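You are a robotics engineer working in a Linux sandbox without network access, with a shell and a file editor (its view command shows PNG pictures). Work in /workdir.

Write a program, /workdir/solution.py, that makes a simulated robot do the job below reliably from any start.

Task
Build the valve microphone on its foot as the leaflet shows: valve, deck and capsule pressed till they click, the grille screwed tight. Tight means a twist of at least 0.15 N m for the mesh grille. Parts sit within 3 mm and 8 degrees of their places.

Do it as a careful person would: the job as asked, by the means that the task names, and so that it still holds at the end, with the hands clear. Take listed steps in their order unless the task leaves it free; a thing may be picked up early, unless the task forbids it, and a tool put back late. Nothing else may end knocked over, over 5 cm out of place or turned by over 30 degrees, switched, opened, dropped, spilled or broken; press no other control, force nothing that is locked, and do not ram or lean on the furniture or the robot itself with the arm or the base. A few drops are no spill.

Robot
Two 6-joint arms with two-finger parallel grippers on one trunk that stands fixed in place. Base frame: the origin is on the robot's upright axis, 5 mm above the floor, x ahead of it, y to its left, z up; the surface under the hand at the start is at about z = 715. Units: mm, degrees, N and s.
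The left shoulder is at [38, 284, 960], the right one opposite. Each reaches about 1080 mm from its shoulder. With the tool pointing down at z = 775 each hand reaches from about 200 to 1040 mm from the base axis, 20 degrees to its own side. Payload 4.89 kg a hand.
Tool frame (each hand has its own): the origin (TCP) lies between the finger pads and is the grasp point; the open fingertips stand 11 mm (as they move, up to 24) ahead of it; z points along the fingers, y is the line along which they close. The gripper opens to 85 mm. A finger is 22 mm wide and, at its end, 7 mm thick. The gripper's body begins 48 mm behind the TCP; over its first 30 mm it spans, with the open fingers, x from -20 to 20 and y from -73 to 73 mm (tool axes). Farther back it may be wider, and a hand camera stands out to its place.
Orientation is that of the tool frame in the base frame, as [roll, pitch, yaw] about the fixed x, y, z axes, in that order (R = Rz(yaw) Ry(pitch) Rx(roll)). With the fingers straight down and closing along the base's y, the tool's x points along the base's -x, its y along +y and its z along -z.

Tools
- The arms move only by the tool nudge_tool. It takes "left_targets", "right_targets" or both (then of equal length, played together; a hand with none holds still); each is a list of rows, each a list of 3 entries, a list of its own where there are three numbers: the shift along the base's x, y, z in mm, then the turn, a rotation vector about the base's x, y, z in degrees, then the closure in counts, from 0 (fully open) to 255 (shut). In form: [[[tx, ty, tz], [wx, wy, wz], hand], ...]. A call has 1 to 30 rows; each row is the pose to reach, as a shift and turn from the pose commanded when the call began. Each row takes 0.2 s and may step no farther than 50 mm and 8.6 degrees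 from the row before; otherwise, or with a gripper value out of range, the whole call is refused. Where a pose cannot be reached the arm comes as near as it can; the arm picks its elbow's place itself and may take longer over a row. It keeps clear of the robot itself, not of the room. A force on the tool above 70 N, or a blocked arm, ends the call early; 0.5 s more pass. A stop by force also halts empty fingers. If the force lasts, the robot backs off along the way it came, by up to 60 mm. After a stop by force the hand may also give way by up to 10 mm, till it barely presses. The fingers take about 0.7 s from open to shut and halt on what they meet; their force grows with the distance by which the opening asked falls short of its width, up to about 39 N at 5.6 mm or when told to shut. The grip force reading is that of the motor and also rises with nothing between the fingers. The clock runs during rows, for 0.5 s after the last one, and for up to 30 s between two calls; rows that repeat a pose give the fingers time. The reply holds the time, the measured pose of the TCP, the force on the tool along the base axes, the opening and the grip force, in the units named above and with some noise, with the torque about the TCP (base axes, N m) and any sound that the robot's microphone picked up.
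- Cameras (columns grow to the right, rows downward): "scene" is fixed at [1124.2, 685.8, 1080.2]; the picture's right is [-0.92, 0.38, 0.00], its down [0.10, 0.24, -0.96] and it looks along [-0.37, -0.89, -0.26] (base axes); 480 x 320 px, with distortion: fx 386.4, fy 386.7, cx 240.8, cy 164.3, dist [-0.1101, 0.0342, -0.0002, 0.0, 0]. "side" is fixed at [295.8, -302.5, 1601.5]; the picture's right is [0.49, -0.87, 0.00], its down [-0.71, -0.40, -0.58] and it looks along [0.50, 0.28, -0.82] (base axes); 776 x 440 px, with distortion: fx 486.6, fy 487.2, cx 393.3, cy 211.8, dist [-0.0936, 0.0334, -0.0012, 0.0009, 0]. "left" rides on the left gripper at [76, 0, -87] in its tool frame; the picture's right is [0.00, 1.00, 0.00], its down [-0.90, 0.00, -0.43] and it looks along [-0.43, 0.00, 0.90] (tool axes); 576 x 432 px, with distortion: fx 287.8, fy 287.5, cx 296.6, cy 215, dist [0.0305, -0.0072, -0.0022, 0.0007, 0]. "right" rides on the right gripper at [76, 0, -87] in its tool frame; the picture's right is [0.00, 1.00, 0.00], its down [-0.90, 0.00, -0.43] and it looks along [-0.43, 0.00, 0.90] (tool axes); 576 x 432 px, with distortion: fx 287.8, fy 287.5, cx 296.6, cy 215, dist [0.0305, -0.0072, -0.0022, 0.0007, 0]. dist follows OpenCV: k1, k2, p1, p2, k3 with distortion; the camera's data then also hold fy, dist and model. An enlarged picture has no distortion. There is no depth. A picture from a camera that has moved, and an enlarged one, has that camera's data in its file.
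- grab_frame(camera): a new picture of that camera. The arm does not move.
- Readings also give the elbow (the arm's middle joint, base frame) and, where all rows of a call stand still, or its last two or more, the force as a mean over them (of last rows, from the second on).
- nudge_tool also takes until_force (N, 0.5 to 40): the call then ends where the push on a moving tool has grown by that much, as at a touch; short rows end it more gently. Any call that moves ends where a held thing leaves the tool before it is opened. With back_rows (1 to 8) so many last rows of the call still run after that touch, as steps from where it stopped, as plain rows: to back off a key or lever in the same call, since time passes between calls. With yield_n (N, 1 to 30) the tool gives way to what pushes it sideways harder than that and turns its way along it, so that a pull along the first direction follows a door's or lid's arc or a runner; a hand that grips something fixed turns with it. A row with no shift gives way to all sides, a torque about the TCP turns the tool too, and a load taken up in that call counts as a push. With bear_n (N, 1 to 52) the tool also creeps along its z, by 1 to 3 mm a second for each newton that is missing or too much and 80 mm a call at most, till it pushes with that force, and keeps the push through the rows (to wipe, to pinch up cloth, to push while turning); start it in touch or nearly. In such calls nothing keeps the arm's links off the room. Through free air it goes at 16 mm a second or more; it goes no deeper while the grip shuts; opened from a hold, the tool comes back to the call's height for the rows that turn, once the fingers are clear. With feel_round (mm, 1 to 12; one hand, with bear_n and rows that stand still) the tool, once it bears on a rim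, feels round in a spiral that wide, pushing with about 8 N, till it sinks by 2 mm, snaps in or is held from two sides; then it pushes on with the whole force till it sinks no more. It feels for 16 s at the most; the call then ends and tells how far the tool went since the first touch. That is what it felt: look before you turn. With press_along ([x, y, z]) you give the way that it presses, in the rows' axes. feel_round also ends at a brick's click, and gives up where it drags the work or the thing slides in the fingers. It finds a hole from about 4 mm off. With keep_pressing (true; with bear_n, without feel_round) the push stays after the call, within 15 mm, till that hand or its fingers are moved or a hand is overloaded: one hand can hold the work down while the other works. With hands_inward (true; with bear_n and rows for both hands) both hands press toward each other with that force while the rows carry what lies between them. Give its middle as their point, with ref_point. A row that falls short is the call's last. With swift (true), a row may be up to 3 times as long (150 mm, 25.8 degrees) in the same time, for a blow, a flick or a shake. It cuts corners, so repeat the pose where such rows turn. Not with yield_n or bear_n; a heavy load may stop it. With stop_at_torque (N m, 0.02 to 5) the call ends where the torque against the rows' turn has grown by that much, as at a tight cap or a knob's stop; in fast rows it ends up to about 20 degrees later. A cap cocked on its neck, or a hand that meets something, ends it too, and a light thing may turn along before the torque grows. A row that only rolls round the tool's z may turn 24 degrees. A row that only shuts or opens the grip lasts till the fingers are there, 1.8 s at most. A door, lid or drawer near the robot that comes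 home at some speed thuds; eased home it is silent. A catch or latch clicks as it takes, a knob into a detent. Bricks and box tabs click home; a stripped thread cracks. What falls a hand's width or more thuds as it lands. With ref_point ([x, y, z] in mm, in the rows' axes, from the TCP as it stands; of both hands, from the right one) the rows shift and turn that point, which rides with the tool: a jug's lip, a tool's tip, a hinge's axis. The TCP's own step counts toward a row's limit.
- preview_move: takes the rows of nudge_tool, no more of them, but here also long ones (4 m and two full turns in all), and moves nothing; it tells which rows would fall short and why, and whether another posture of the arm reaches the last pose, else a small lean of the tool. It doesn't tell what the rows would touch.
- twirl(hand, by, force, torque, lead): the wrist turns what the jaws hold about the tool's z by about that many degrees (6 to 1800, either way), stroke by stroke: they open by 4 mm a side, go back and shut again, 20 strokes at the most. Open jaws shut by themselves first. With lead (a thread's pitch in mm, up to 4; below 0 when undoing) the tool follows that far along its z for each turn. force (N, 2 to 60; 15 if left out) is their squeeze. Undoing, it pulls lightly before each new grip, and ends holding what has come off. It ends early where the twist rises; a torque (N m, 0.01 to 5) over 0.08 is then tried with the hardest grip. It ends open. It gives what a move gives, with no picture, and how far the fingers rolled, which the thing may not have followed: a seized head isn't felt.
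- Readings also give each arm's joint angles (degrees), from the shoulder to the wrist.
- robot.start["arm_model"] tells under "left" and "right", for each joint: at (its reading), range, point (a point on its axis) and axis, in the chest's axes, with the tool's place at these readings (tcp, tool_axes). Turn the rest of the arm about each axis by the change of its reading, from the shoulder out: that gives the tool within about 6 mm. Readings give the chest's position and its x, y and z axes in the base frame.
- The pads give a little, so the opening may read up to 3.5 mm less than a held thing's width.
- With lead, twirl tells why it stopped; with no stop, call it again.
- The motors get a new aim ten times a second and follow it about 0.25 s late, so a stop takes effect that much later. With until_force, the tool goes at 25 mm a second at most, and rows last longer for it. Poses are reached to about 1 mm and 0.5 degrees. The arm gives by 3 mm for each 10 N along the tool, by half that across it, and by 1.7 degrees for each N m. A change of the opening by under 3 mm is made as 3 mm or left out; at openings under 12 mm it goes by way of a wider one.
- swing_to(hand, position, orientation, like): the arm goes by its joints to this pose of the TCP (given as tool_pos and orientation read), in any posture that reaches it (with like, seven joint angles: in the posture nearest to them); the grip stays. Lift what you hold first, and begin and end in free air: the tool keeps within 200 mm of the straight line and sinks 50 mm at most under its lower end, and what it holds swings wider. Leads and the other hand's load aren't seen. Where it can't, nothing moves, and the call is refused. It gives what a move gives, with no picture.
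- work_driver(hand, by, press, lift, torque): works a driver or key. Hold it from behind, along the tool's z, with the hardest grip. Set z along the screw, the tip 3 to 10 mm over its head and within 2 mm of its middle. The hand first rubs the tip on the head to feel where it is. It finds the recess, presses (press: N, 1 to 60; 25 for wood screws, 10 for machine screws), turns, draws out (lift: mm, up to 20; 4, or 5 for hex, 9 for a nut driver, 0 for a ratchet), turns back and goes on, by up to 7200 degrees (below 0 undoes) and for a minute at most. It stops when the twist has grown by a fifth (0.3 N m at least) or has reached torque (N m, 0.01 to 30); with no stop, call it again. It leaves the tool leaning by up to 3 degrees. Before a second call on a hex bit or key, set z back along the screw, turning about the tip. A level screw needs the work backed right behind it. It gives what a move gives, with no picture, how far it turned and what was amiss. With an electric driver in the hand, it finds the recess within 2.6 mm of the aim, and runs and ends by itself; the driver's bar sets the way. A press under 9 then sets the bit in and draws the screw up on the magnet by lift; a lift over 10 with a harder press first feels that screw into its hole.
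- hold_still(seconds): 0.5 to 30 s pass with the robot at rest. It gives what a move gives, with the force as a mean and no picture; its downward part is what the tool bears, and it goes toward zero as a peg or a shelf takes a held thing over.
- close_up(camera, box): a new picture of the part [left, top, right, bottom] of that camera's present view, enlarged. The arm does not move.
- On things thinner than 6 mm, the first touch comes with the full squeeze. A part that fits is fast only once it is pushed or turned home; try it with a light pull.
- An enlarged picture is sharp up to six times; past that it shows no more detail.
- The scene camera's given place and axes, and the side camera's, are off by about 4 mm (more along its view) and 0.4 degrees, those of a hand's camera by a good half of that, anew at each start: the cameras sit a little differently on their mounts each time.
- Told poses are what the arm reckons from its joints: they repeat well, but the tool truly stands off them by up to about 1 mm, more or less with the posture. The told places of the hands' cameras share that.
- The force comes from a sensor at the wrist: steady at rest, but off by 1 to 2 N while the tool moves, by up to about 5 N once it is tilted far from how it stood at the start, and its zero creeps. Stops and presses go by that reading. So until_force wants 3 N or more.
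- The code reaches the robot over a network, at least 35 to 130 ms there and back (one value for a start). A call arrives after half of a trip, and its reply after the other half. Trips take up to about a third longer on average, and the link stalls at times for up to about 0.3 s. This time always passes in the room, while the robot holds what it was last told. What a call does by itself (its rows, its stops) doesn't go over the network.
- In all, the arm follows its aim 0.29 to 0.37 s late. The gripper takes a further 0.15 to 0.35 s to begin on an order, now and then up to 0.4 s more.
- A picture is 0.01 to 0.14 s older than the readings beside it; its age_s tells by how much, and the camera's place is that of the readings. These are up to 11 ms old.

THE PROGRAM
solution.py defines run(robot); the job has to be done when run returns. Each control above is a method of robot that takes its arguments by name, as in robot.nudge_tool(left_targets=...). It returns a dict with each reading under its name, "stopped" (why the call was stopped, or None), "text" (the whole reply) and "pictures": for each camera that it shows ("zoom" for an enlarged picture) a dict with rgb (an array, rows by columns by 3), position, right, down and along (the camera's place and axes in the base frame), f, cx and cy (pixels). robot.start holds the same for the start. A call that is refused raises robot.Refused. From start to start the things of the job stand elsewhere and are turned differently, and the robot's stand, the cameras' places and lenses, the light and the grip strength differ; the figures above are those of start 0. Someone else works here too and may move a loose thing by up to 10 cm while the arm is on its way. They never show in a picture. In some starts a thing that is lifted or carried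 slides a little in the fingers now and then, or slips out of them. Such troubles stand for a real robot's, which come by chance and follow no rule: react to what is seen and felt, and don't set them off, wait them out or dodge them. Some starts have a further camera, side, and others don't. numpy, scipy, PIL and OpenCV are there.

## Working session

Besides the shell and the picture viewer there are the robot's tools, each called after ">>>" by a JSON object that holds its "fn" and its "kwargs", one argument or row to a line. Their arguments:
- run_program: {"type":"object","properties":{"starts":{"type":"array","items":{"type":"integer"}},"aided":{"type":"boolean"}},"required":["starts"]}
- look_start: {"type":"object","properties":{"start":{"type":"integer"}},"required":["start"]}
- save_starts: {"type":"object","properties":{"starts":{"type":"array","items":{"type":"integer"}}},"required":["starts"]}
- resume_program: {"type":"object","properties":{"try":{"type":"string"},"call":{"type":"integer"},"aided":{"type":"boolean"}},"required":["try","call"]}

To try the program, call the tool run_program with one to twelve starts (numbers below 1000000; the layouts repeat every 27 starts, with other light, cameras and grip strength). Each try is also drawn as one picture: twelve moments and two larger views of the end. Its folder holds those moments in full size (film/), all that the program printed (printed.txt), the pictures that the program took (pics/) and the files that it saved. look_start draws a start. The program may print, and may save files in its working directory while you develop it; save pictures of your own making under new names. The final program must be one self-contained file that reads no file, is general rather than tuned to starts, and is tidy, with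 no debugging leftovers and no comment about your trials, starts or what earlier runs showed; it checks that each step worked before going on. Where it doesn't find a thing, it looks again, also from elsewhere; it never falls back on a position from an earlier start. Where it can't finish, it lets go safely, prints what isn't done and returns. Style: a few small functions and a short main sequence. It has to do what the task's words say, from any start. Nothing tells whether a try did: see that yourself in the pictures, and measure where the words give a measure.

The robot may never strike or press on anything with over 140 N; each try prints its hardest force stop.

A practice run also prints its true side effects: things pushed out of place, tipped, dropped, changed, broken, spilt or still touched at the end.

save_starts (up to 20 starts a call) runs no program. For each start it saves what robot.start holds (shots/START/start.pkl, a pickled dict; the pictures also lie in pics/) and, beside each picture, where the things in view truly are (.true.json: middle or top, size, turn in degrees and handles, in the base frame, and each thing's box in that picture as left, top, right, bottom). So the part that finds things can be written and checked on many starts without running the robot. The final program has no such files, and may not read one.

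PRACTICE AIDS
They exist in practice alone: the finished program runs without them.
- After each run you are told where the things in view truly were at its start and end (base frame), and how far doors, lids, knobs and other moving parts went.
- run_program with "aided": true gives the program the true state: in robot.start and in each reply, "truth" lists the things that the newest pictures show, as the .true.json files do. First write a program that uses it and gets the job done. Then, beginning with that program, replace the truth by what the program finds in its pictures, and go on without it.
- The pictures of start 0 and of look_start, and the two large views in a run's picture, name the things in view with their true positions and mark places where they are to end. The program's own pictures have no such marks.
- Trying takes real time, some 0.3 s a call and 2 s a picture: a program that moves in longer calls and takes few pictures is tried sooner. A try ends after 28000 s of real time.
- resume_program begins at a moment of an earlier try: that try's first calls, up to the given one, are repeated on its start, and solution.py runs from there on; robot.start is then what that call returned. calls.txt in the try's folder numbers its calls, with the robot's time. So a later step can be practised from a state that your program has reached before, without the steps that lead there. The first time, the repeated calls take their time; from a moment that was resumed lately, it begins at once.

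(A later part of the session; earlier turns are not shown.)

View /workdir/runs/002_start0/pics/001_zoom.png

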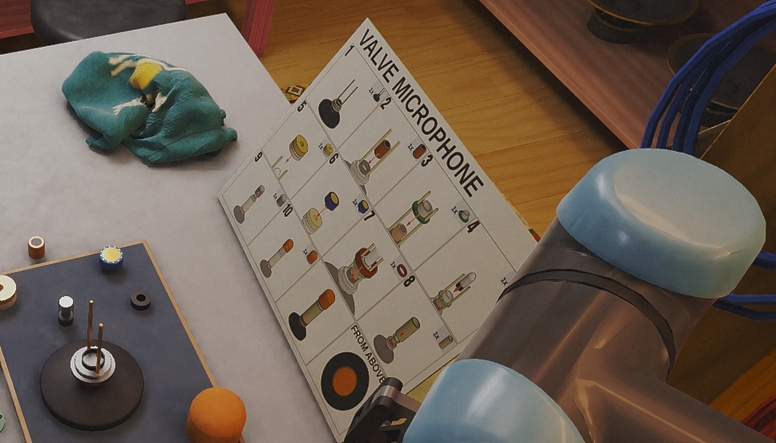

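View /workdir/runs/002_start0/pics/002_zoom.png

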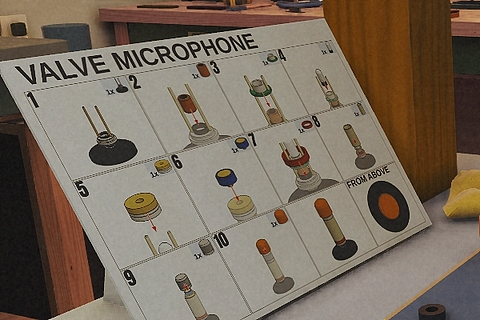

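View /workdir/runs/002_start0/pics/003_zoom.png

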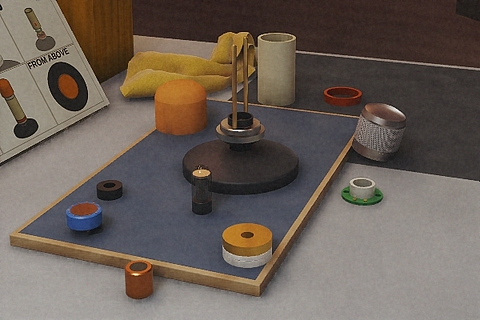

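View /workdir/runs/002_start0/pics/004_zoom.png

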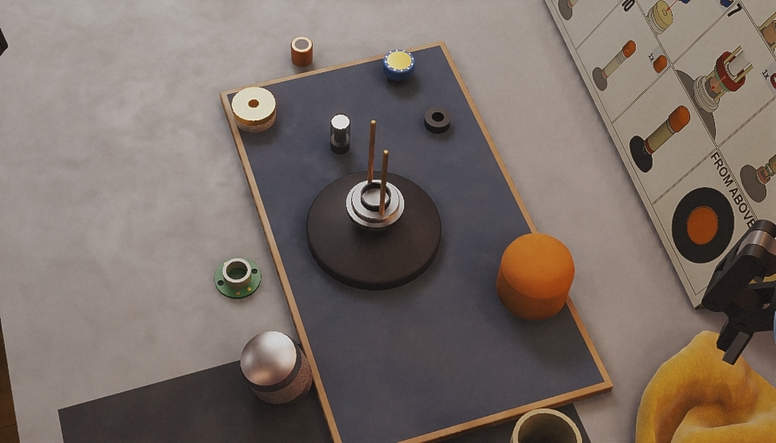

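View /workdir/runs/002_start0/film.png

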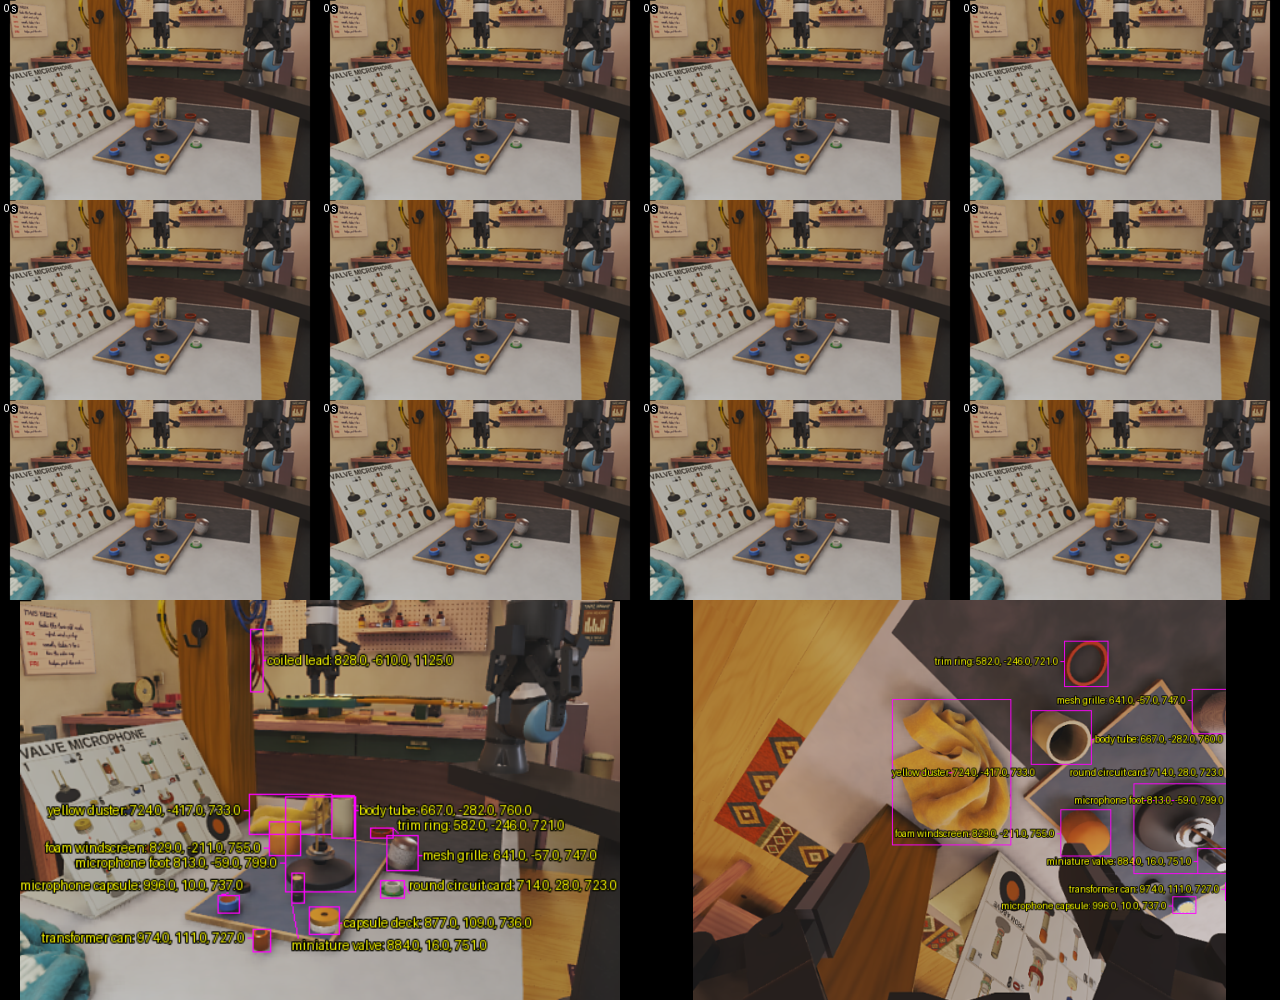

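```bash
cd /workdir && cat > lay.py <<'EOF'
import json,glob,pickle,numpy as np,sys
for s in range(20):
    st=pickle.load(open(f'shots/{s}/start.pkl','rb'))
    th={}
    for f in glob.glob(f'shots/{s}/pics/*.true.json'):
        for t in json.load(open(f))['things']: th[t['name']]=t
    print('== start',s,list(st['pictures']),st['left_tool_pos'],st['right_tool_pos'], st['left_orientation'], st['right_orientation'])
    for n in sorted(th):
        t=th[n]
        print('   ',n.ljust(22),t['centre'],t.get('size'),t.get('yaw'),t.get('tilt'),t.get('foot_top_z'))
EOF
python3 lay.py
```

```text
== start 0 ['scene', 'right', 'left', 'side'] [613.3, 195.2, 1023.3] [663.5, -403.7, 1039.9] [-180.0, 0.0, -180.0] [180.0, 0.1, 179.8]
    body tube              [667.0, -282.0, 760.0] [52.0, 52.0, 90.0] 162.0 0 [715.0, 805.0]
    capsule deck           [877.0, 109.0, 736.0] [43.0, 43.0, 19.0] 45.0 0 [727.0, 746.0]
    coiled lead            [828.0, -610.0, 1125.0] [165.0, 197.0, 25.0] -44.0 90 [1027.0, 1224.0]
    foam windscreen        [829.0, -211.0, 755.0] [63.0, 63.0, 56.0] -53.0 0 [727.0, 783.0]
    mesh grille            [641.0, -57.0, 747.0] [52.0, 52.0, 54.0] 158.0 14 [714.0, 781.0]
    microphone capsule     [996.0, 10.0, 737.0] [32.0, 32.0, 21.0] 98.0 0 [727.0, 748.0]
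    microphone foot        [813.0, -59.0, 799.0] [125.0, 125.0, 144.0] -134.0 0 [727.0, 871.0]
    miniature valve        [884.0, 16.0, 751.0] [19.0, 19.0, 48.0] -134.0 0 [727.0, 775.0]
    round circuit card     [714.0, 28.0, 723.0] [43.0, 43.0, 15.0] -38.0 0 [715.0, 730.0]
    transformer can        [974.0, 111.0, 727.0] [23.0, 23.0, 24.0] -136.0 0 [715.0, 739.0]
    trim ring              [582.0, -246.0, 721.0] [52.0, 52.0, 11.0] 54.0 0 [715.0, 726.0]
    yellow duster          [724.0, -417.0, 733.0] None None None None
== start 1 ['scene', 'right', 'left', 'side'] [546.8, 371.3, 1026.0] [369.4, -118.8, 1033.0] [-180.0, 0.0, 180.0] [-180.0, 0.0, 180.0]
    body tube              [629.0, 13.0, 779.0] [47.0, 47.0, 82.0] -67.0 0 [739.0, 820.0]
    capsule deck           [958.0, -65.0, 735.0] [39.0, 39.0, 18.0] 86.0 0 [726.0, 744.0]
    coiled lead            [454.0, -313.0, 1136.0] [165.0, 197.0, 25.0] -88.0 90 [1038.0, 1235.0]
    foam windscreen        [574.0, 105.0, 752.0] [58.0, 58.0, 51.0] 130.0 0 [726.0, 777.0]
    mesh grille            [659.0, 107.0, 763.0] [47.0, 47.0, 49.0] -98.0 0 [739.0, 787.0]
    microphone capsule     [919.0, 235.0, 736.0] [29.0, 29.0, 19.0] 61.0 0 [726.0, 745.0]
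    miniature valve        [933.0, 96.0, 761.0] [18.0, 18.0, 44.0] -178.0 0 [739.0, 783.0]
    round circuit card     [833.0, -6.0, 745.0] [39.0, 39.0, 14.0] 118.0 0 [739.0, 752.0]
    transformer can        [813.0, 197.0, 737.0] [21.0, 21.0, 21.0] -19.0 0 [726.0, 748.0]
    trim ring              [636.0, 220.0, 731.0] [47.0, 47.0, 10.0] -92.0 0 [726.0, 736.0]
    yellow duster          [514.0, -102.0, 744.0] None None None None
== start 2 ['scene', 'right', 'left', 'side'] [651.1, 418.4, 1004.3] [546.4, -128.6, 1040.5] [-180.0, 0.0, 179.9] [-179.9, 0.0, 179.7]
    body tube              [797.0, -22.0, 757.0] [45.0, 45.0, 79.0] -81.0 0 [717.0, 796.0]
    capsule deck           [636.0, 278.0, 725.0] [37.0, 37.0, 17.0] -41.0 0 [717.0, 734.0]
    capsule holder         [876.0, 323.0, 734.0] [23.0, 23.0, 9.0] -94.0 0 [729.0, 738.0]
    foam windscreen        [869.0, 133.0, 754.0] [56.0, 56.0, 49.0] -94.0 0 [729.0, 778.0]
    mesh grille            [713.0, -22.0, 741.0] [45.0, 45.0, 47.0] -88.0 0 [717.0, 764.0]
    microphone capsule     [954.0, 306.0, 726.0] [28.0, 28.0, 18.0] -149.0 0 [717.0, 735.0]
    microphone foot        [767.0, 225.0, 792.0] [110.0, 110.0, 127.0] -94.0 0 [729.0, 856.0]
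    microphone job board   [792.0, 223.0, 723.0] [420.0, 247.0, 12.0] -94.0 0 [717.0, 729.0]
    miniature valve        [773.0, 329.0, 750.0] [17.0, 17.0, 42.0] -94.0 0 [729.0, 771.0]
    round circuit card     [825.0, 444.0, 731.0] [37.0, 37.0, 13.0] 58.0 24 [714.0, 747.0]
    transformer can        [950.0, 403.0, 727.0] [20.0, 20.0, 21.0] 88.0 90 [715.0, 739.0]
    trim ring              [659.0, 118.0, 733.0] [46.0, 46.0, 9.0] 88.0 30 [717.0, 748.0]
== start 3 ['scene', 'right', 'left', 'side'] [608.6, 262.6, 1079.6] [351.0, -165.8, 1010.0] [-180.0, 0.0, -180.0] [179.9, -0.1, 180.0]
    body tube              [506.0, -44.0, 769.0] [50.0, 50.0, 87.0] 90.0 0 [725.0, 812.0]
    capsule deck           [945.0, 78.0, 747.0] [41.0, 41.0, 19.0] 35.0 0 [737.0, 756.0]
    coiled lead            [423.0, -408.0, 1135.0] [165.0, 197.0, 25.0] -84.0 90 [1037.0, 1234.0]
    foam windscreen        [664.0, -79.0, 764.0] [62.0, 62.0, 54.0] 154.0 0 [737.0, 792.0]
    mesh grille            [509.0, 50.0, 751.0] [50.0, 50.0, 52.0] 100.0 0 [725.0, 777.0]
    microphone capsule     [888.0, -99.0, 748.0] [31.0, 31.0, 20.0] -89.0 0 [737.0, 758.0]
    microphone foot        [766.0, 24.0, 807.0] [121.0, 121.0, 140.0] -174.0 0 [737.0, 877.0]
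    miniature valve        [874.0, 36.0, 761.0] [19.0, 19.0, 47.0] -174.0 0 [737.0, 784.0]
    round circuit card     [740.0, 140.0, 738.0] [41.0, 41.0, 15.0] 80.0 18 [724.0, 753.0]
    transformer can        [679.0, -178.0, 737.0] [22.0, 22.0, 23.0] -49.0 0 [725.0, 748.0]
    trim ring              [591.0, 90.0, 743.0] [50.0, 50.0, 10.0] -126.0 0 [737.0, 748.0]
    yellow duster          [468.0, -193.0, 743.0] None None None None
== start 4 ['scene', 'right', 'left', 'side'] [560.9, -15.8, 1033.6] [355.0, -434.5, 1028.6] [-180.0, 0.0, -180.0] [-179.8, 0.0, -179.8]
    body tube              [548.0, -258.0, 765.0] [49.0, 49.0, 86.0] -103.0 0 [722.0, 808.0]
    capsule deck           [1023.0, -261.0, 744.0] [41.0, 41.0, 18.0] 25.0 0 [734.0, 753.0]
    coiled lead            [376.0, -654.0, 1132.0] [165.0, 197.0, 25.0] -96.0 90 [1034.0, 1231.0]
    foam windscreen        [639.0, -167.0, 749.0] [61.0, 61.0, 53.0] 94.0 0 [722.0, 776.0]
    mesh grille            [613.0, -351.0, 760.0] [49.0, 49.0, 51.0] 111.0 0 [734.0, 786.0]
    microphone capsule     [989.0, -411.0, 744.0] [31.0, 31.0, 20.0] -7.0 0 [734.0, 754.0]
    miniature valve        [915.0, -320.0, 757.0] [18.0, 18.0, 46.0] 174.0 0 [734.0, 781.0]
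    round circuit card     [796.0, -172.0, 729.0] [41.0, 41.0, 14.0] 115.0 0 [722.0, 737.0]
    transformer can        [958.0, -489.0, 733.0] [22.0, 22.0, 23.0] -7.0 90 [720.0, 746.0]
    trim ring              [684.0, -398.0, 740.0] [50.0, 50.0, 10.0] 102.0 0 [734.0, 745.0]
    yellow duster          [466.0, -454.0, 740.0] None None None None
== start 5 ['scene', 'right', 'left', 'side'] [541.2, 463.0, 1050.2] [549.6, -106.9, 983.9] [-180.0, 0.0, 179.9] [-179.9, -0.1, -179.9]
    body tube              [783.0, 117.0, 765.0] [46.0, 46.0, 80.0] -102.0 0 [725.0, 805.0]
    capsule deck           [821.0, 336.0, 729.0] [38.0, 38.0, 17.0] -111.0 24 [711.0, 747.0]
    coiled lead            [858.0, -320.0, 1124.0] [165.0, 197.0, 25.0] -46.0 90 [1025.0, 1222.0]
    foam windscreen        [876.0, 98.0, 750.0] [57.0, 57.0, 50.0] -136.0 0 [725.0, 775.0]
    mesh grille            [605.0, 71.0, 738.0] [46.0, 46.0, 48.0] 111.0 180 [714.0, 762.0]
    microphone capsule     [1020.0, 452.0, 723.0] [29.0, 29.0, 19.0] -102.0 0 [714.0, 732.0]
    miniature valve        [940.0, 305.0, 747.0] [17.0, 17.0, 43.0] -136.0 0 [725.0, 768.0]
    round circuit card     [1081.0, 325.0, 728.0] [38.0, 38.0, 13.0] -33.0 26 [712.0, 744.0]
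    transformer can        [925.0, 124.0, 736.0] [20.0, 20.0, 21.0] -77.0 0 [725.0, 746.0]
    trim ring              [660.0, 278.0, 718.0] [47.0, 47.0, 10.0] 33.0 0 [714.0, 723.0]
    yellow duster          [761.0, -122.0, 731.0] None None None None
== start 6 ['scene', 'right', 'left', 'side'] [541.7, 143.4, 988.9] [403.6, -249.0, 1092.5] [-180.0, 0.0, 179.9] [179.9, 0.0, -180.0]
    body tube              [620.0, -146.0, 782.0] [47.0, 47.0, 81.0] 153.0 0 [742.0, 823.0]
    capsule deck           [890.0, 43.0, 738.0] [38.0, 38.0, 17.0] -170.0 0 [729.0, 747.0]
    coiled lead            [390.0, -450.0, 1139.0] [165.0, 197.0, 25.0] -93.0 90 [1041.0, 1238.0]
    foam windscreen        [672.0, -38.0, 767.0] [57.0, 57.0, 50.0] 104.0 0 [742.0, 792.0]
    mesh grille            [550.0, -33.0, 753.0] [47.0, 47.0, 48.0] 86.0 90 [720.0, 785.0]
    microphone capsule     [832.0, -189.0, 751.0] [29.0, 29.0, 19.0] 1.0 0 [742.0, 761.0]
    microphone foot        [802.0, -85.0, 807.0] [112.0, 112.0, 130.0] 177.0 0 [742.0, 872.0]
    microphone job board   [801.0, -109.0, 736.0] [433.0, 225.0, 12.0] 177.0 0 [729.0, 742.0]
    miniature valve        [910.0, -92.0, 764.0] [17.0, 17.0, 44.0] 177.0 0 [742.0, 785.0]
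    round circuit card     [962.0, -222.0, 749.0] [38.0, 38.0, 14.0] -167.0 0 [742.0, 755.0]
    transformer can        [966.0, -173.0, 752.0] [21.0, 21.0, 21.0] -83.0 0 [742.0, 763.0]
    trim ring              [498.0, -75.0, 734.0] [47.0, 47.0, 10.0] -8.0 0 [729.0, 739.0]
    yellow duster          [471.0, -245.0, 747.0] None None None None
== start 7 ['scene', 'right', 'left', 'side'] [497.2, 505.2, 1002.9] [560.2, -24.6, 987.5] [180.0, -0.1, -180.0] [180.0, 0.0, 180.0]
    body tube              [766.0, 122.0, 774.0] [49.0, 49.0, 85.0] 159.0 0 [732.0, 817.0]
    capsule deck           [1038.0, 304.0, 741.0] [40.0, 40.0, 18.0] 82.0 0 [732.0, 750.0]
    coiled lead            [864.0, -258.0, 1130.0] [165.0, 197.0, 25.0] -42.0 90 [1031.0, 1228.0]
    foam windscreen        [856.0, 158.0, 758.0] [60.0, 60.0, 53.0] -132.0 0 [732.0, 785.0]
    mesh grille            [654.0, 98.0, 745.0] [49.0, 49.0, 51.0] 176.0 0 [719.0, 770.0]
    microphone capsule     [950.0, 129.0, 729.0] [31.0, 31.0, 20.0] -111.0 0 [719.0, 739.0]
    miniature valve        [901.0, 371.0, 755.0] [18.0, 18.0, 46.0] -132.0 0 [732.0, 777.0]
    round circuit card     [937.0, 546.0, 727.0] [40.0, 40.0, 14.0] -47.0 0 [720.0, 734.0]
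    transformer can        [757.0, 416.0, 731.0] [22.0, 22.0, 22.0] -156.0 0 [719.0, 742.0]
    trim ring              [639.0, 235.0, 734.0] [49.0, 49.0, 10.0] 94.0 24 [715.0, 753.0]
    yellow duster          [753.0, -67.0, 737.0] None None None None
== start 8 ['scene', 'right', 'left', 'side'] [530.5, 180.9, 1016.1] [606.1, -343.9, 1077.2] [-180.0, 0.0, 180.0] [180.0, 0.0, 180.0]
    body tube              [565.0, -302.0, 736.0] [45.0, 45.0, 78.0] 140.0 90 [708.0, 763.0]
    capsule deck           [968.0, -19.0, 735.0] [37.0, 37.0, 17.0] 9.0 0 [727.0, 743.0]
    coiled lead            [776.0, -618.0, 1124.0] [165.0, 197.0, 25.0] -41.0 90 [1026.0, 1223.0]
    foam windscreen        [669.0, -200.0, 751.0] [55.0, 55.0, 49.0] -168.0 0 [727.0, 775.0]
    mesh grille            [454.0, -116.0, 738.0] [45.0, 45.0, 47.0] 112.0 180 [714.0, 761.0]
    microphone capsule     [866.0, 144.0, 723.0] [28.0, 28.0, 18.0] 89.0 0 [714.0, 732.0]
    microphone foot        [735.0, -67.0, 789.0] [108.0, 108.0, 125.0] -131.0 0 [727.0, 852.0]
    miniature valve        [807.0, 16.0, 748.0] [17.0, 17.0, 42.0] -131.0 0 [727.0, 769.0]
    round circuit card     [914.0, 26.0, 733.0] [37.0, 37.0, 13.0] -69.0 0 [727.0, 740.0]
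    transformer can        [865.0, -214.0, 725.0] [20.0, 20.0, 21.0] -35.0 0 [714.0, 735.0]
    trim ring              [521.0, -26.0, 719.0] [45.0, 45.0, 9.0] -4.0 0 [714.0, 724.0]
    yellow duster          [663.0, -429.0, 732.0] None None None None
== start 9 ['scene', 'right', 'left', 'side'] [665.0, 49.2, 990.2] [569.7, -383.0, 1061.0] [180.0, 0.0, 180.0] [-180.0, 0.1, -179.9]
    body tube              [648.0, -274.0, 761.0] [44.0, 44.0, 77.0] 172.0 0 [723.0, 800.0]
    capsule deck           [834.0, -171.0, 731.0] [37.0, 37.0, 17.0] -117.0 0 [723.0, 739.0]
    capsule holder         [878.0, -117.0, 727.0] [22.0, 22.0, 9.0] -132.0 0 [723.0, 732.0]
    coiled lead            [768.0, -681.0, 1121.0] [165.0, 197.0, 25.0] -42.0 90 [1022.0, 1219.0]
    foam windscreen        [755.0, -263.0, 747.0] [55.0, 55.0, 48.0] -132.0 0 [723.0, 771.0]
    mesh grille            [557.0, -132.0, 734.0] [44.0, 44.0, 46.0] 24.0 0 [710.0, 757.0]
    microphone capsule     [924.0, 6.0, 724.0] [28.0, 28.0, 18.0] 138.0 90 [705.0, 743.0]
    microphone foot        [736.0, -131.0, 784.0] [107.0, 107.0, 124.0] -132.0 0 [723.0, 846.0]
    microphone job board   [754.0, -148.0, 717.0] [421.0, 233.0, 12.0] -132.0 0 [710.0, 723.0]
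    miniature valve        [806.0, -53.0, 743.0] [17.0, 17.0, 42.0] -132.0 0 [723.0, 764.0]
    round circuit card     [642.0, -23.0, 717.0] [37.0, 37.0, 13.0] -133.0 0 [711.0, 723.0]
    transformer can        [970.0, -68.0, 733.0] [20.0, 20.0, 20.0] -158.0 0 [723.0, 743.0]
    trim ring              [621.0, -397.0, 715.0] [45.0, 45.0, 9.0] -156.0 0 [710.0, 720.0]
    yellow duster          [657.0, -491.0, 728.0] None None None None
== start 10 ['scene', 'right', 'left', 'side'] [658.4, 140.6, 992.9] [711.9, -362.9, 982.9] [-180.0, 0.0, 179.9] [-180.0, 0.0, -180.0]
    body tube              [649.0, -283.0, 768.0] [49.0, 49.0, 85.0] 77.0 0 [725.0, 810.0]
    capsule deck           [778.0, 174.0, 722.0] [40.0, 40.0, 18.0] -82.0 0 [713.0, 731.0]
    capsule holder         [875.0, -65.0, 730.0] [24.0, 24.0, 10.0] -131.0 0 [725.0, 735.0]
    coiled lead            [771.0, -629.0, 1123.0] [165.0, 197.0, 25.0] -41.0 90 [1024.0, 1221.0]
    foam windscreen        [763.0, -223.0, 751.0] [60.0, 60.0, 53.0] 59.0 0 [725.0, 778.0]
    mesh grille            [658.0, -182.0, 750.0] [49.0, 49.0, 51.0] 29.0 0 [725.0, 776.0]
    microphone capsule     [678.0, 26.0, 723.0] [30.0, 30.0, 20.0] -105.0 36 [703.0, 743.0]
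    microphone foot        [729.0, -79.0, 793.0] [118.0, 118.0, 136.0] -131.0 0 [725.0, 861.0]
    microphone job board   [748.0, -96.0, 719.0] [422.0, 244.0, 12.0] -131.0 0 [713.0, 725.0]
    microphone leaflet     [1028.0, -286.0, 845.0] [420.0, 193.0, 265.0] -127.0 0 [713.0, 978.0]
    miniature valve        [798.0, 1.0, 748.0] [18.0, 18.0, 46.0] -131.0 0 [725.0, 771.0]
    round circuit card     [960.0, 30.0, 720.0] [40.0, 40.0, 14.0] -97.0 0 [713.0, 727.0]
    transformer can        [970.0, -45.0, 724.0] [22.0, 22.0, 22.0] 116.0 0 [713.0, 735.0]
    trim ring              [549.0, -179.0, 730.0] [49.0, 49.0, 10.0] -148.0 0 [725.0, 735.0]
    yellow duster          [657.0, -441.0, 730.0] None None None None
== start 11 ['scene', 'right', 'left', 'side'] [526.5, 193.0, 1029.9] [354.9, -156.2, 1008.1] [-180.0, 0.0, -179.9] [-180.0, 0.0, -180.0]
    body tube              [655.0, -203.0, 785.0] [50.0, 50.0, 87.0] -94.0 0 [741.0, 828.0]
    capsule deck           [731.0, -22.0, 747.0] [41.0, 41.0, 19.0] 18.0 26 [727.0, 767.0]
    coiled lead            [343.0, -483.0, 1140.0] [165.0, 197.0, 25.0] -94.0 90 [1042.0, 1238.0]
    foam windscreen        [582.0, -134.0, 768.0] [61.0, 61.0, 54.0] 88.0 0 [741.0, 795.0]
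    mesh grille            [503.0, -124.0, 756.0] [50.0, 50.0, 52.0] -77.0 0 [730.0, 782.0]
    microphone capsule     [1013.0, -162.0, 740.0] [31.0, 31.0, 20.0] -138.0 0 [730.0, 750.0]
    miniature valve        [861.0, -130.0, 764.0] [19.0, 19.0, 47.0] 176.0 0 [741.0, 788.0]
    round circuit card     [947.0, -170.0, 748.0] [41.0, 41.0, 15.0] 169.0 0 [741.0, 756.0]
    transformer can        [966.0, -25.0, 741.0] [22.0, 22.0, 23.0] -4.0 90 [728.0, 754.0]
    trim ring              [616.0, -25.0, 746.0] [50.0, 50.0, 10.0] -130.0 0 [741.0, 751.0]
    yellow duster          [427.0, -280.0, 747.0] None None None None
== start 12 ['scene', 'right', 'left', 'side'] [571.5, 550.0, 1094.6] [560.3, 14.0, 1034.1] [-180.0, 0.1, 179.8] [-180.0, 0.1, -180.0]
    body tube              [708.0, 166.0, 780.0] [46.0, 46.0, 81.0] 22.0 0 [739.0, 820.0]
    capsule deck           [897.0, 185.0, 742.0] [38.0, 38.0, 17.0] 58.0 20 [726.0, 758.0]
    coiled lead            [784.0, -211.0, 1137.0] [165.0, 197.0, 25.0] -49.0 90 [1039.0, 1236.0]
    foam windscreen        [830.0, 204.0, 764.0] [57.0, 57.0, 50.0] -139.0 0 [739.0, 789.0]
    mesh grille            [663.0, 235.0, 763.0] [46.0, 46.0, 48.0] 109.0 0 [739.0, 787.0]
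    microphone capsule     [1017.0, 378.0, 748.0] [29.0, 29.0, 19.0] -40.0 0 [739.0, 758.0]
    miniature valve        [897.0, 407.0, 761.0] [17.0, 17.0, 44.0] -139.0 0 [739.0, 783.0]
    round circuit card     [759.0, 449.0, 734.0] [38.0, 38.0, 14.0] -53.0 0 [727.0, 741.0]
    transformer can        [1015.0, 276.0, 737.0] [21.0, 21.0, 21.0] 36.0 90 [725.0, 749.0]
    trim ring              [619.0, 400.0, 732.0] [47.0, 47.0, 10.0] -56.0 0 [727.0, 737.0]
    yellow duster          [698.0, -8.0, 745.0] None None None None
== start 13 ['scene', 'right', 'left', 'side'] [541.4, 146.9, 1041.8] [655.7, -310.2, 1036.3] [-180.0, 0.1, -179.9] [-180.0, -0.1, -179.9]
    body tube              [589.0, -281.0, 761.0] [47.0, 47.0, 82.0] 71.0 0 [720.0, 802.0]
    capsule deck           [932.0, 48.0, 736.0] [39.0, 39.0, 18.0] 90.0 25 [716.0, 756.0]
    coiled lead            [768.0, -667.0, 1130.0] [165.0, 197.0, 25.0] -47.0 90 [1031.0, 1228.0]
    foam windscreen        [755.0, -256.0, 757.0] [58.0, 58.0, 51.0] -132.0 0 [731.0, 782.0]
    mesh grille            [652.0, -244.0, 756.0] [47.0, 47.0, 49.0] 137.0 0 [731.0, 780.0]
    microphone capsule     [861.0, 12.0, 741.0] [29.0, 29.0, 19.0] 16.0 0 [731.0, 750.0]
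    microphone foot        [789.0, -117.0, 797.0] [114.0, 114.0, 131.0] -137.0 0 [731.0, 863.0]
    microphone job board   [806.0, -134.0, 726.0] [412.0, 229.0, 12.0] -137.0 0 [720.0, 731.0]
    miniature valve        [865.0, -47.0, 753.0] [18.0, 18.0, 44.0] -137.0 0 [731.0, 775.0]
    round circuit card     [970.0, -69.0, 738.0] [39.0, 39.0, 14.0] 140.0 0 [731.0, 745.0]
    transformer can        [858.0, 97.0, 730.0] [21.0, 21.0, 22.0] -150.0 0 [720.0, 741.0]
    trim ring              [611.0, -159.0, 736.0] [47.0, 47.0, 10.0] 126.0 0 [731.0, 741.0]
    yellow duster          [677.0, -467.0, 737.0] None None None None
== start 14 ['scene', 'right', 'left', 'side'] [556.3, 68.3, 1063.7] [370.0, -296.1, 990.4] [180.0, 0.0, -180.0] [-180.0, 0.0, -180.0]
    body tube              [639.0, -278.0, 780.0] [49.0, 49.0, 85.0] -143.0 0 [738.0, 822.0]
    capsule deck           [860.0, -27.0, 734.0] [40.0, 40.0, 18.0] 24.0 0 [725.0, 743.0]
    coiled lead            [367.0, -552.0, 1135.0] [165.0, 197.0, 25.0] -92.0 90 [1037.0, 1234.0]
    foam windscreen        [576.0, -80.0, 759.0] [60.0, 60.0, 53.0] -35.0 18 [725.0, 794.0]
    mesh grille            [633.0, -173.0, 763.0] [49.0, 49.0, 51.0] 163.0 0 [738.0, 788.0]
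    microphone capsule     [950.0, -299.0, 747.0] [30.0, 30.0, 20.0] 99.0 0 [738.0, 757.0]
    miniature valve        [869.0, -180.0, 760.0] [18.0, 18.0, 46.0] 178.0 0 [738.0, 783.0]
    round circuit card     [984.0, -56.0, 732.0] [40.0, 40.0, 14.0] 87.0 0 [725.0, 739.0]
    transformer can        [997.0, -200.0, 736.0] [21.0, 21.0, 22.0] -92.0 90 [721.0, 751.0]
    trim ring              [519.0, -225.0, 730.0] [49.0, 49.0, 10.0] -39.0 0 [725.0, 735.0]
    yellow duster          [444.0, -346.0, 743.0] None None None None
== start 15 ['scene', 'right', 'left', 'side'] [542.3, 354.2, 1060.8] [553.6, -88.5, 1026.0] [180.0, 0.0, 180.0] [179.9, 0.0, 180.0]
    body tube              [808.0, 107.0, 763.0] [46.0, 46.0, 81.0] -23.0 0 [723.0, 803.0]
    capsule deck           [785.0, 369.0, 720.0] [38.0, 38.0, 17.0] 124.0 0 [711.0, 729.0]
    coiled lead            [832.0, -322.0, 1121.0] [165.0, 197.0, 25.0] -45.0 90 [1023.0, 1220.0]
    foam windscreen        [690.0, -8.0, 736.0] [57.0, 57.0, 50.0] -140.0 0 [711.0, 762.0]
    mesh grille            [610.0, 114.0, 736.0] [46.0, 46.0, 48.0] 61.0 0 [711.0, 760.0]
    microphone capsule     [770.0, 296.0, 732.0] [29.0, 29.0, 19.0] 34.0 0 [723.0, 742.0]
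    miniature valve        [913.0, 306.0, 744.0] [17.0, 17.0, 43.0] -135.0 0 [723.0, 766.0]
    round circuit card     [1062.0, 258.0, 729.0] [38.0, 38.0, 14.0] -164.0 0 [723.0, 736.0]
    transformer can        [958.0, 145.0, 733.0] [20.0, 20.0, 21.0] -88.0 0 [723.0, 744.0]
    trim ring              [630.0, 281.0, 716.0] [47.0, 47.0, 10.0] -57.0 0 [711.0, 721.0]
    yellow duster          [735.0, -125.0, 729.0] None None None None
== start 16 ['scene', 'right', 'left', 'side'] [553.2, 90.9, 993.8] [438.0, -436.1, 1000.5] [180.0, 0.0, -180.0] [-179.9, 0.1, -179.9]
    body tube              [546.0, -308.0, 751.0] [47.0, 47.0, 81.0] -92.0 90 [722.0, 779.0]
    capsule deck           [852.0, -129.0, 737.0] [38.0, 38.0, 17.0] -121.0 0 [728.0, 746.0]
    coiled lead            [397.0, -620.0, 1138.0] [165.0, 197.0, 25.0] -93.0 90 [1040.0, 1237.0]
    foam windscreen        [683.0, -360.0, 765.0] [57.0, 57.0, 50.0] -173.0 0 [740.0, 791.0]
    mesh grille            [572.0, -222.0, 753.0] [47.0, 47.0, 48.0] 169.0 0 [728.0, 777.0]
    microphone capsule     [1043.0, -151.0, 738.0] [29.0, 29.0, 19.0] -12.0 0 [728.0, 747.0]
    miniature valve        [910.0, -257.0, 762.0] [17.0, 17.0, 44.0] 177.0 0 [740.0, 784.0]
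    round circuit card     [1040.0, -278.0, 735.0] [38.0, 38.0, 14.0] -41.0 0 [728.0, 742.0]
    transformer can        [966.0, -395.0, 751.0] [21.0, 21.0, 21.0] -92.0 0 [740.0, 761.0]
    trim ring              [640.0, -114.0, 733.0] [47.0, 47.0, 10.0] 122.0 0 [728.0, 738.0]
    yellow duster          [477.0, -415.0, 746.0] None None None None
== start 17 ['scene', 'right', 'left', 'side'] [559.7, 226.5, 1054.8] [643.3, -447.5, 1056.8] [180.0, 0.0, 180.0] [180.0, 0.1, 180.0]
    body tube              [598.0, -281.0, 756.0] [51.0, 51.0, 89.0] -73.0 0 [711.0, 800.0]
    capsule deck           [931.0, 110.0, 721.0] [42.0, 42.0, 19.0] -156.0 0 [711.0, 731.0]
    coiled lead            [820.0, -605.0, 1121.0] [165.0, 197.0, 25.0] -38.0 90 [1023.0, 1220.0]
    foam windscreen        [740.0, -201.0, 752.0] [63.0, 63.0, 55.0] -154.0 0 [724.0, 779.0]
    mesh grille            [656.0, -174.0, 751.0] [51.0, 51.0, 53.0] -35.0 0 [724.0, 777.0]
    microphone capsule     [845.0, 173.0, 722.0] [32.0, 32.0, 21.0] -80.0 0 [711.0, 732.0]
    miniature valve        [815.0, 20.0, 748.0] [19.0, 19.0, 48.0] -128.0 0 [724.0, 772.0]
    round circuit card     [948.0, 11.0, 731.0] [42.0, 42.0, 15.0] 96.0 0 [724.0, 739.0]
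    transformer can        [847.0, -113.0, 736.0] [23.0, 23.0, 23.0] 112.0 0 [724.0, 747.0]
    trim ring              [613.0, -91.0, 729.0] [51.0, 51.0, 11.0] 14.0 0 [724.0, 735.0]
    yellow duster          [697.0, -422.0, 729.0] None None None None
== start 18 ['scene', 'right', 'left', 'side'] [577.8, 501.8, 1015.2] [557.3, -61.4, 1059.5] [-180.0, 0.0, -180.0] [179.9, 0.0, -180.0]
    body tube              [658.0, 71.0, 766.0] [48.0, 48.0, 83.0] 42.0 0 [724.0, 808.0]
    capsule deck           [1053.0, 319.0, 744.0] [39.0, 39.0, 18.0] 60.0 0 [736.0, 753.0]
    coiled lead            [855.0, -351.0, 1134.0] [165.0, 197.0, 25.0] -48.0 90 [1036.0, 1233.0]
    foam windscreen        [874.0, 33.0, 761.0] [59.0, 59.0, 52.0] -39.0 0 [736.0, 787.0]
    mesh grille            [733.0, 41.0, 760.0] [48.0, 48.0, 50.0] -139.0 0 [736.0, 785.0]
    microphone capsule     [851.0, 366.0, 734.0] [30.0, 30.0, 19.0] -58.0 0 [724.0, 744.0]
    miniature valve        [959.0, 273.0, 758.0] [18.0, 18.0, 45.0] -138.0 0 [736.0, 780.0]
    round circuit card     [1023.0, 396.0, 731.0] [39.0, 39.0, 14.0] -67.0 0 [724.0, 738.0]
    transformer can        [933.0, 418.0, 735.0] [21.0, 21.0, 22.0] -140.0 90 [720.0, 749.0]
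    trim ring              [698.0, 152.0, 740.0] [48.0, 48.0, 10.0] -155.0 0 [736.0, 745.0]
    yellow duster          [765.0, -151.0, 742.0] None None None None
== start 19 ['scene', 'right', 'left', 'side'] [638.4, 188.3, 1027.3] [538.1, -326.0, 987.0] [-180.0, 0.0, 179.9] [-180.0, -0.1, -179.9]
    body tube              [665.0, -37.0, 768.0] [49.0, 49.0, 86.0] -175.0 0 [725.0, 811.0]
    capsule deck           [763.0, 117.0, 729.0] [41.0, 41.0, 18.0] -132.0 20 [713.0, 745.0]
    coiled lead            [873.0, -562.0, 1123.0] [165.0, 197.0, 25.0] -38.0 90 [1025.0, 1222.0]
    foam windscreen        [792.0, -172.0, 751.0] [61.0, 61.0, 53.0] 122.0 0 [725.0, 778.0]
    mesh grille            [647.0, -196.0, 744.0] [49.0, 49.0, 51.0] 44.0 15 [712.0, 776.0]
    microphone capsule     [898.0, -125.0, 735.0] [31.0, 31.0, 20.0] -66.0 0 [725.0, 745.0]
    microphone foot        [805.0, -14.0, 793.0] [119.0, 119.0, 138.0] -128.0 0 [725.0, 862.0]
    microphone job board   [826.0, -30.0, 719.0] [427.0, 250.0, 11.0] -128.0 0 [713.0, 725.0]
    miniature valve        [871.0, 70.0, 748.0] [18.0, 18.0, 46.0] -128.0 0 [725.0, 771.0]
    round circuit card     [992.0, 118.0, 730.0] [41.0, 41.0, 14.0] 118.0 31 [710.0, 750.0]
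    transformer can        [999.0, 49.0, 736.0] [22.0, 22.0, 23.0] -40.0 0 [725.0, 747.0]
    trim ring              [604.0, -100.0, 727.0] [50.0, 50.0, 10.0] -151.0 22 [710.0, 745.0]
    yellow duster          [750.0, -379.0, 731.0] None None None None
```

```bash
cd /workdir && cat > solution.py <<'EOF'
import numpy as np
def run(robot):
    for box in ([0,110,80,165],[45,105,125,160],[70,100,150,155],[20,150,100,205],[60,140,140,195],[100,135,180,190],[40,185,120,240],[90,170,170,225]):
        r=robot.close_up(camera='scene',box=box)
    for box in ([510,30,640,105],[500,80,630,155],[540,100,670,175],[500,140,630,215]):
        r=robot.close_up(camera='side',box=box)
EOF
```

```text
(no output)
```

>>> {"fn": "run_program", "kwargs": {
  "starts": [0]
}}

```text
start 0: the program ran to its end; ended at 1 s after 12 calls; force stops 0; side effects: none; picture: runs/003_start0/film.png
truly, at the start (base frame, mm): transformer can middle [974.0, 111.0, 727.0], turned -136.0 degrees; round circuit card middle [714.0, 28.0, 723.0], turned -38.0 degrees; trim ring middle [582.0, -246.0, 721.0], turned 54.0 degrees; body tube middle [667.0, -282.0, 760.0], turned 162.0 degrees; foam windscreen middle [829.0, -211.0, 755.0], turned -53.0 degrees; miniature valve middle [884.0, 16.0, 751.0], turned -134.0 degrees; capsule deck middle [877.0, 109.0, 736.0], turned 45.0 degrees; microphone capsule middle [996.0, 10.0, 737.0], turned 98.0 degrees; mesh grille middle [641.0, -57.0, 747.0], turned 158.0 degrees; coiled lead middle [828.0, -610.0, 1125.0], turned -44.0 degrees; yellow duster middle [724.0, -417.0, 733.0], its own corners [[660.0, -485.0, 716.0], [721.0, -399.0, 716.0], [838.0, -393.0, 716.0], [715.0, -520.0, 716.0]], 30% lying open; microphone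 foot middle [813.0, -59.0, 799.0], turned -134.0 degrees
truly, at the end (base frame, mm): transformer can middle [974.0, 111.0, 727.0], turned -136.0 degrees; round circuit card middle [714.0, 28.0, 723.0], turned -38.0 degrees; trim ring middle [582.0, -246.0, 721.0], turned 54.0 degrees; body tube middle [667.0, -282.0, 760.0], turned 162.0 degrees; foam windscreen middle [829.0, -211.0, 755.0], turned -53.0 degrees; miniature valve middle [884.0, 16.0, 751.0], turned -134.0 degrees; capsule deck middle [877.0, 109.0, 736.0], turned 45.0 degrees; microphone capsule middle [996.0, 10.0, 737.0], turned 98.0 degrees; mesh grille middle [641.0, -57.0, 747.0], turned 158.0 degrees; coiled lead middle [828.0, -610.0, 1125.0], turned -44.0 degrees; yellow duster middle [724.0, -417.0, 733.0], its own corners [[660.0, -485.0, 716.0], [721.0, -399.0, 716.0], [838.0, -393.0, 716.0], [715.0, -520.0, 716.0]], 30% lying open; microphone foot middle [813.0, -59.0, 799.0], turned -134.0 degrees
```

```bash
cd /workdir && cat > mont.py <<'EOF'
import sys,cv2,numpy as np
def mont(files,out,cols=3,w=None,label=True):
    ims=[cv2.imread(f) if isinstance(f,str) else f for f in files]
    if w: ims=[cv2.resize(i,(w,int(i.shape[0]*w/i.shape[1])),interpolation=cv2.INTER_AREA if w<i.shape[1] else cv2.INTER_CUBIC) for i in ims]
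    H=max(i.shape[0] for i in ims);W=max(i.shape[1] for i in ims)
    rows=(len(ims)+cols-1)//cols
    M=np.zeros((rows*H,cols*W,3),np.uint8)
    for k,i in enumerate(ims):
        r,c=divmod(k,cols);M[r*H:r*H+i.shape[0],c*W:c*W+i.shape[1]]=i
        if label and isinstance(files[k],str):
            t='/'.join(files[k].split('/')[-3:]).replace('pics/','').replace('.png','')
            cv2.putText(M,t,(c*W+3,r*H+14),0,0.45,(0,255,0),1)
    cv2.imwrite(out,M)
if __name__=='__main__':
    mont(sys.argv[4:],sys.argv[1],int(sys.argv[2]),int(sys.argv[3]) or None)
EOF
mkdir -p v; python3 mont.py v/a.png 3 0 runs/003_start0/pics/00[1-8]_zoom.png; python3 mont.py v/b.png 2 0 runs/003_start0/pics/009_zoom.png runs/003_start0/pics/01*_zoom.png; python3 mont.py v/c.png 3 600 shots/{1,2,3,4,5,6,7,8,9,10,11,12}/pics/000_side.png
```

```text
(no output)
```

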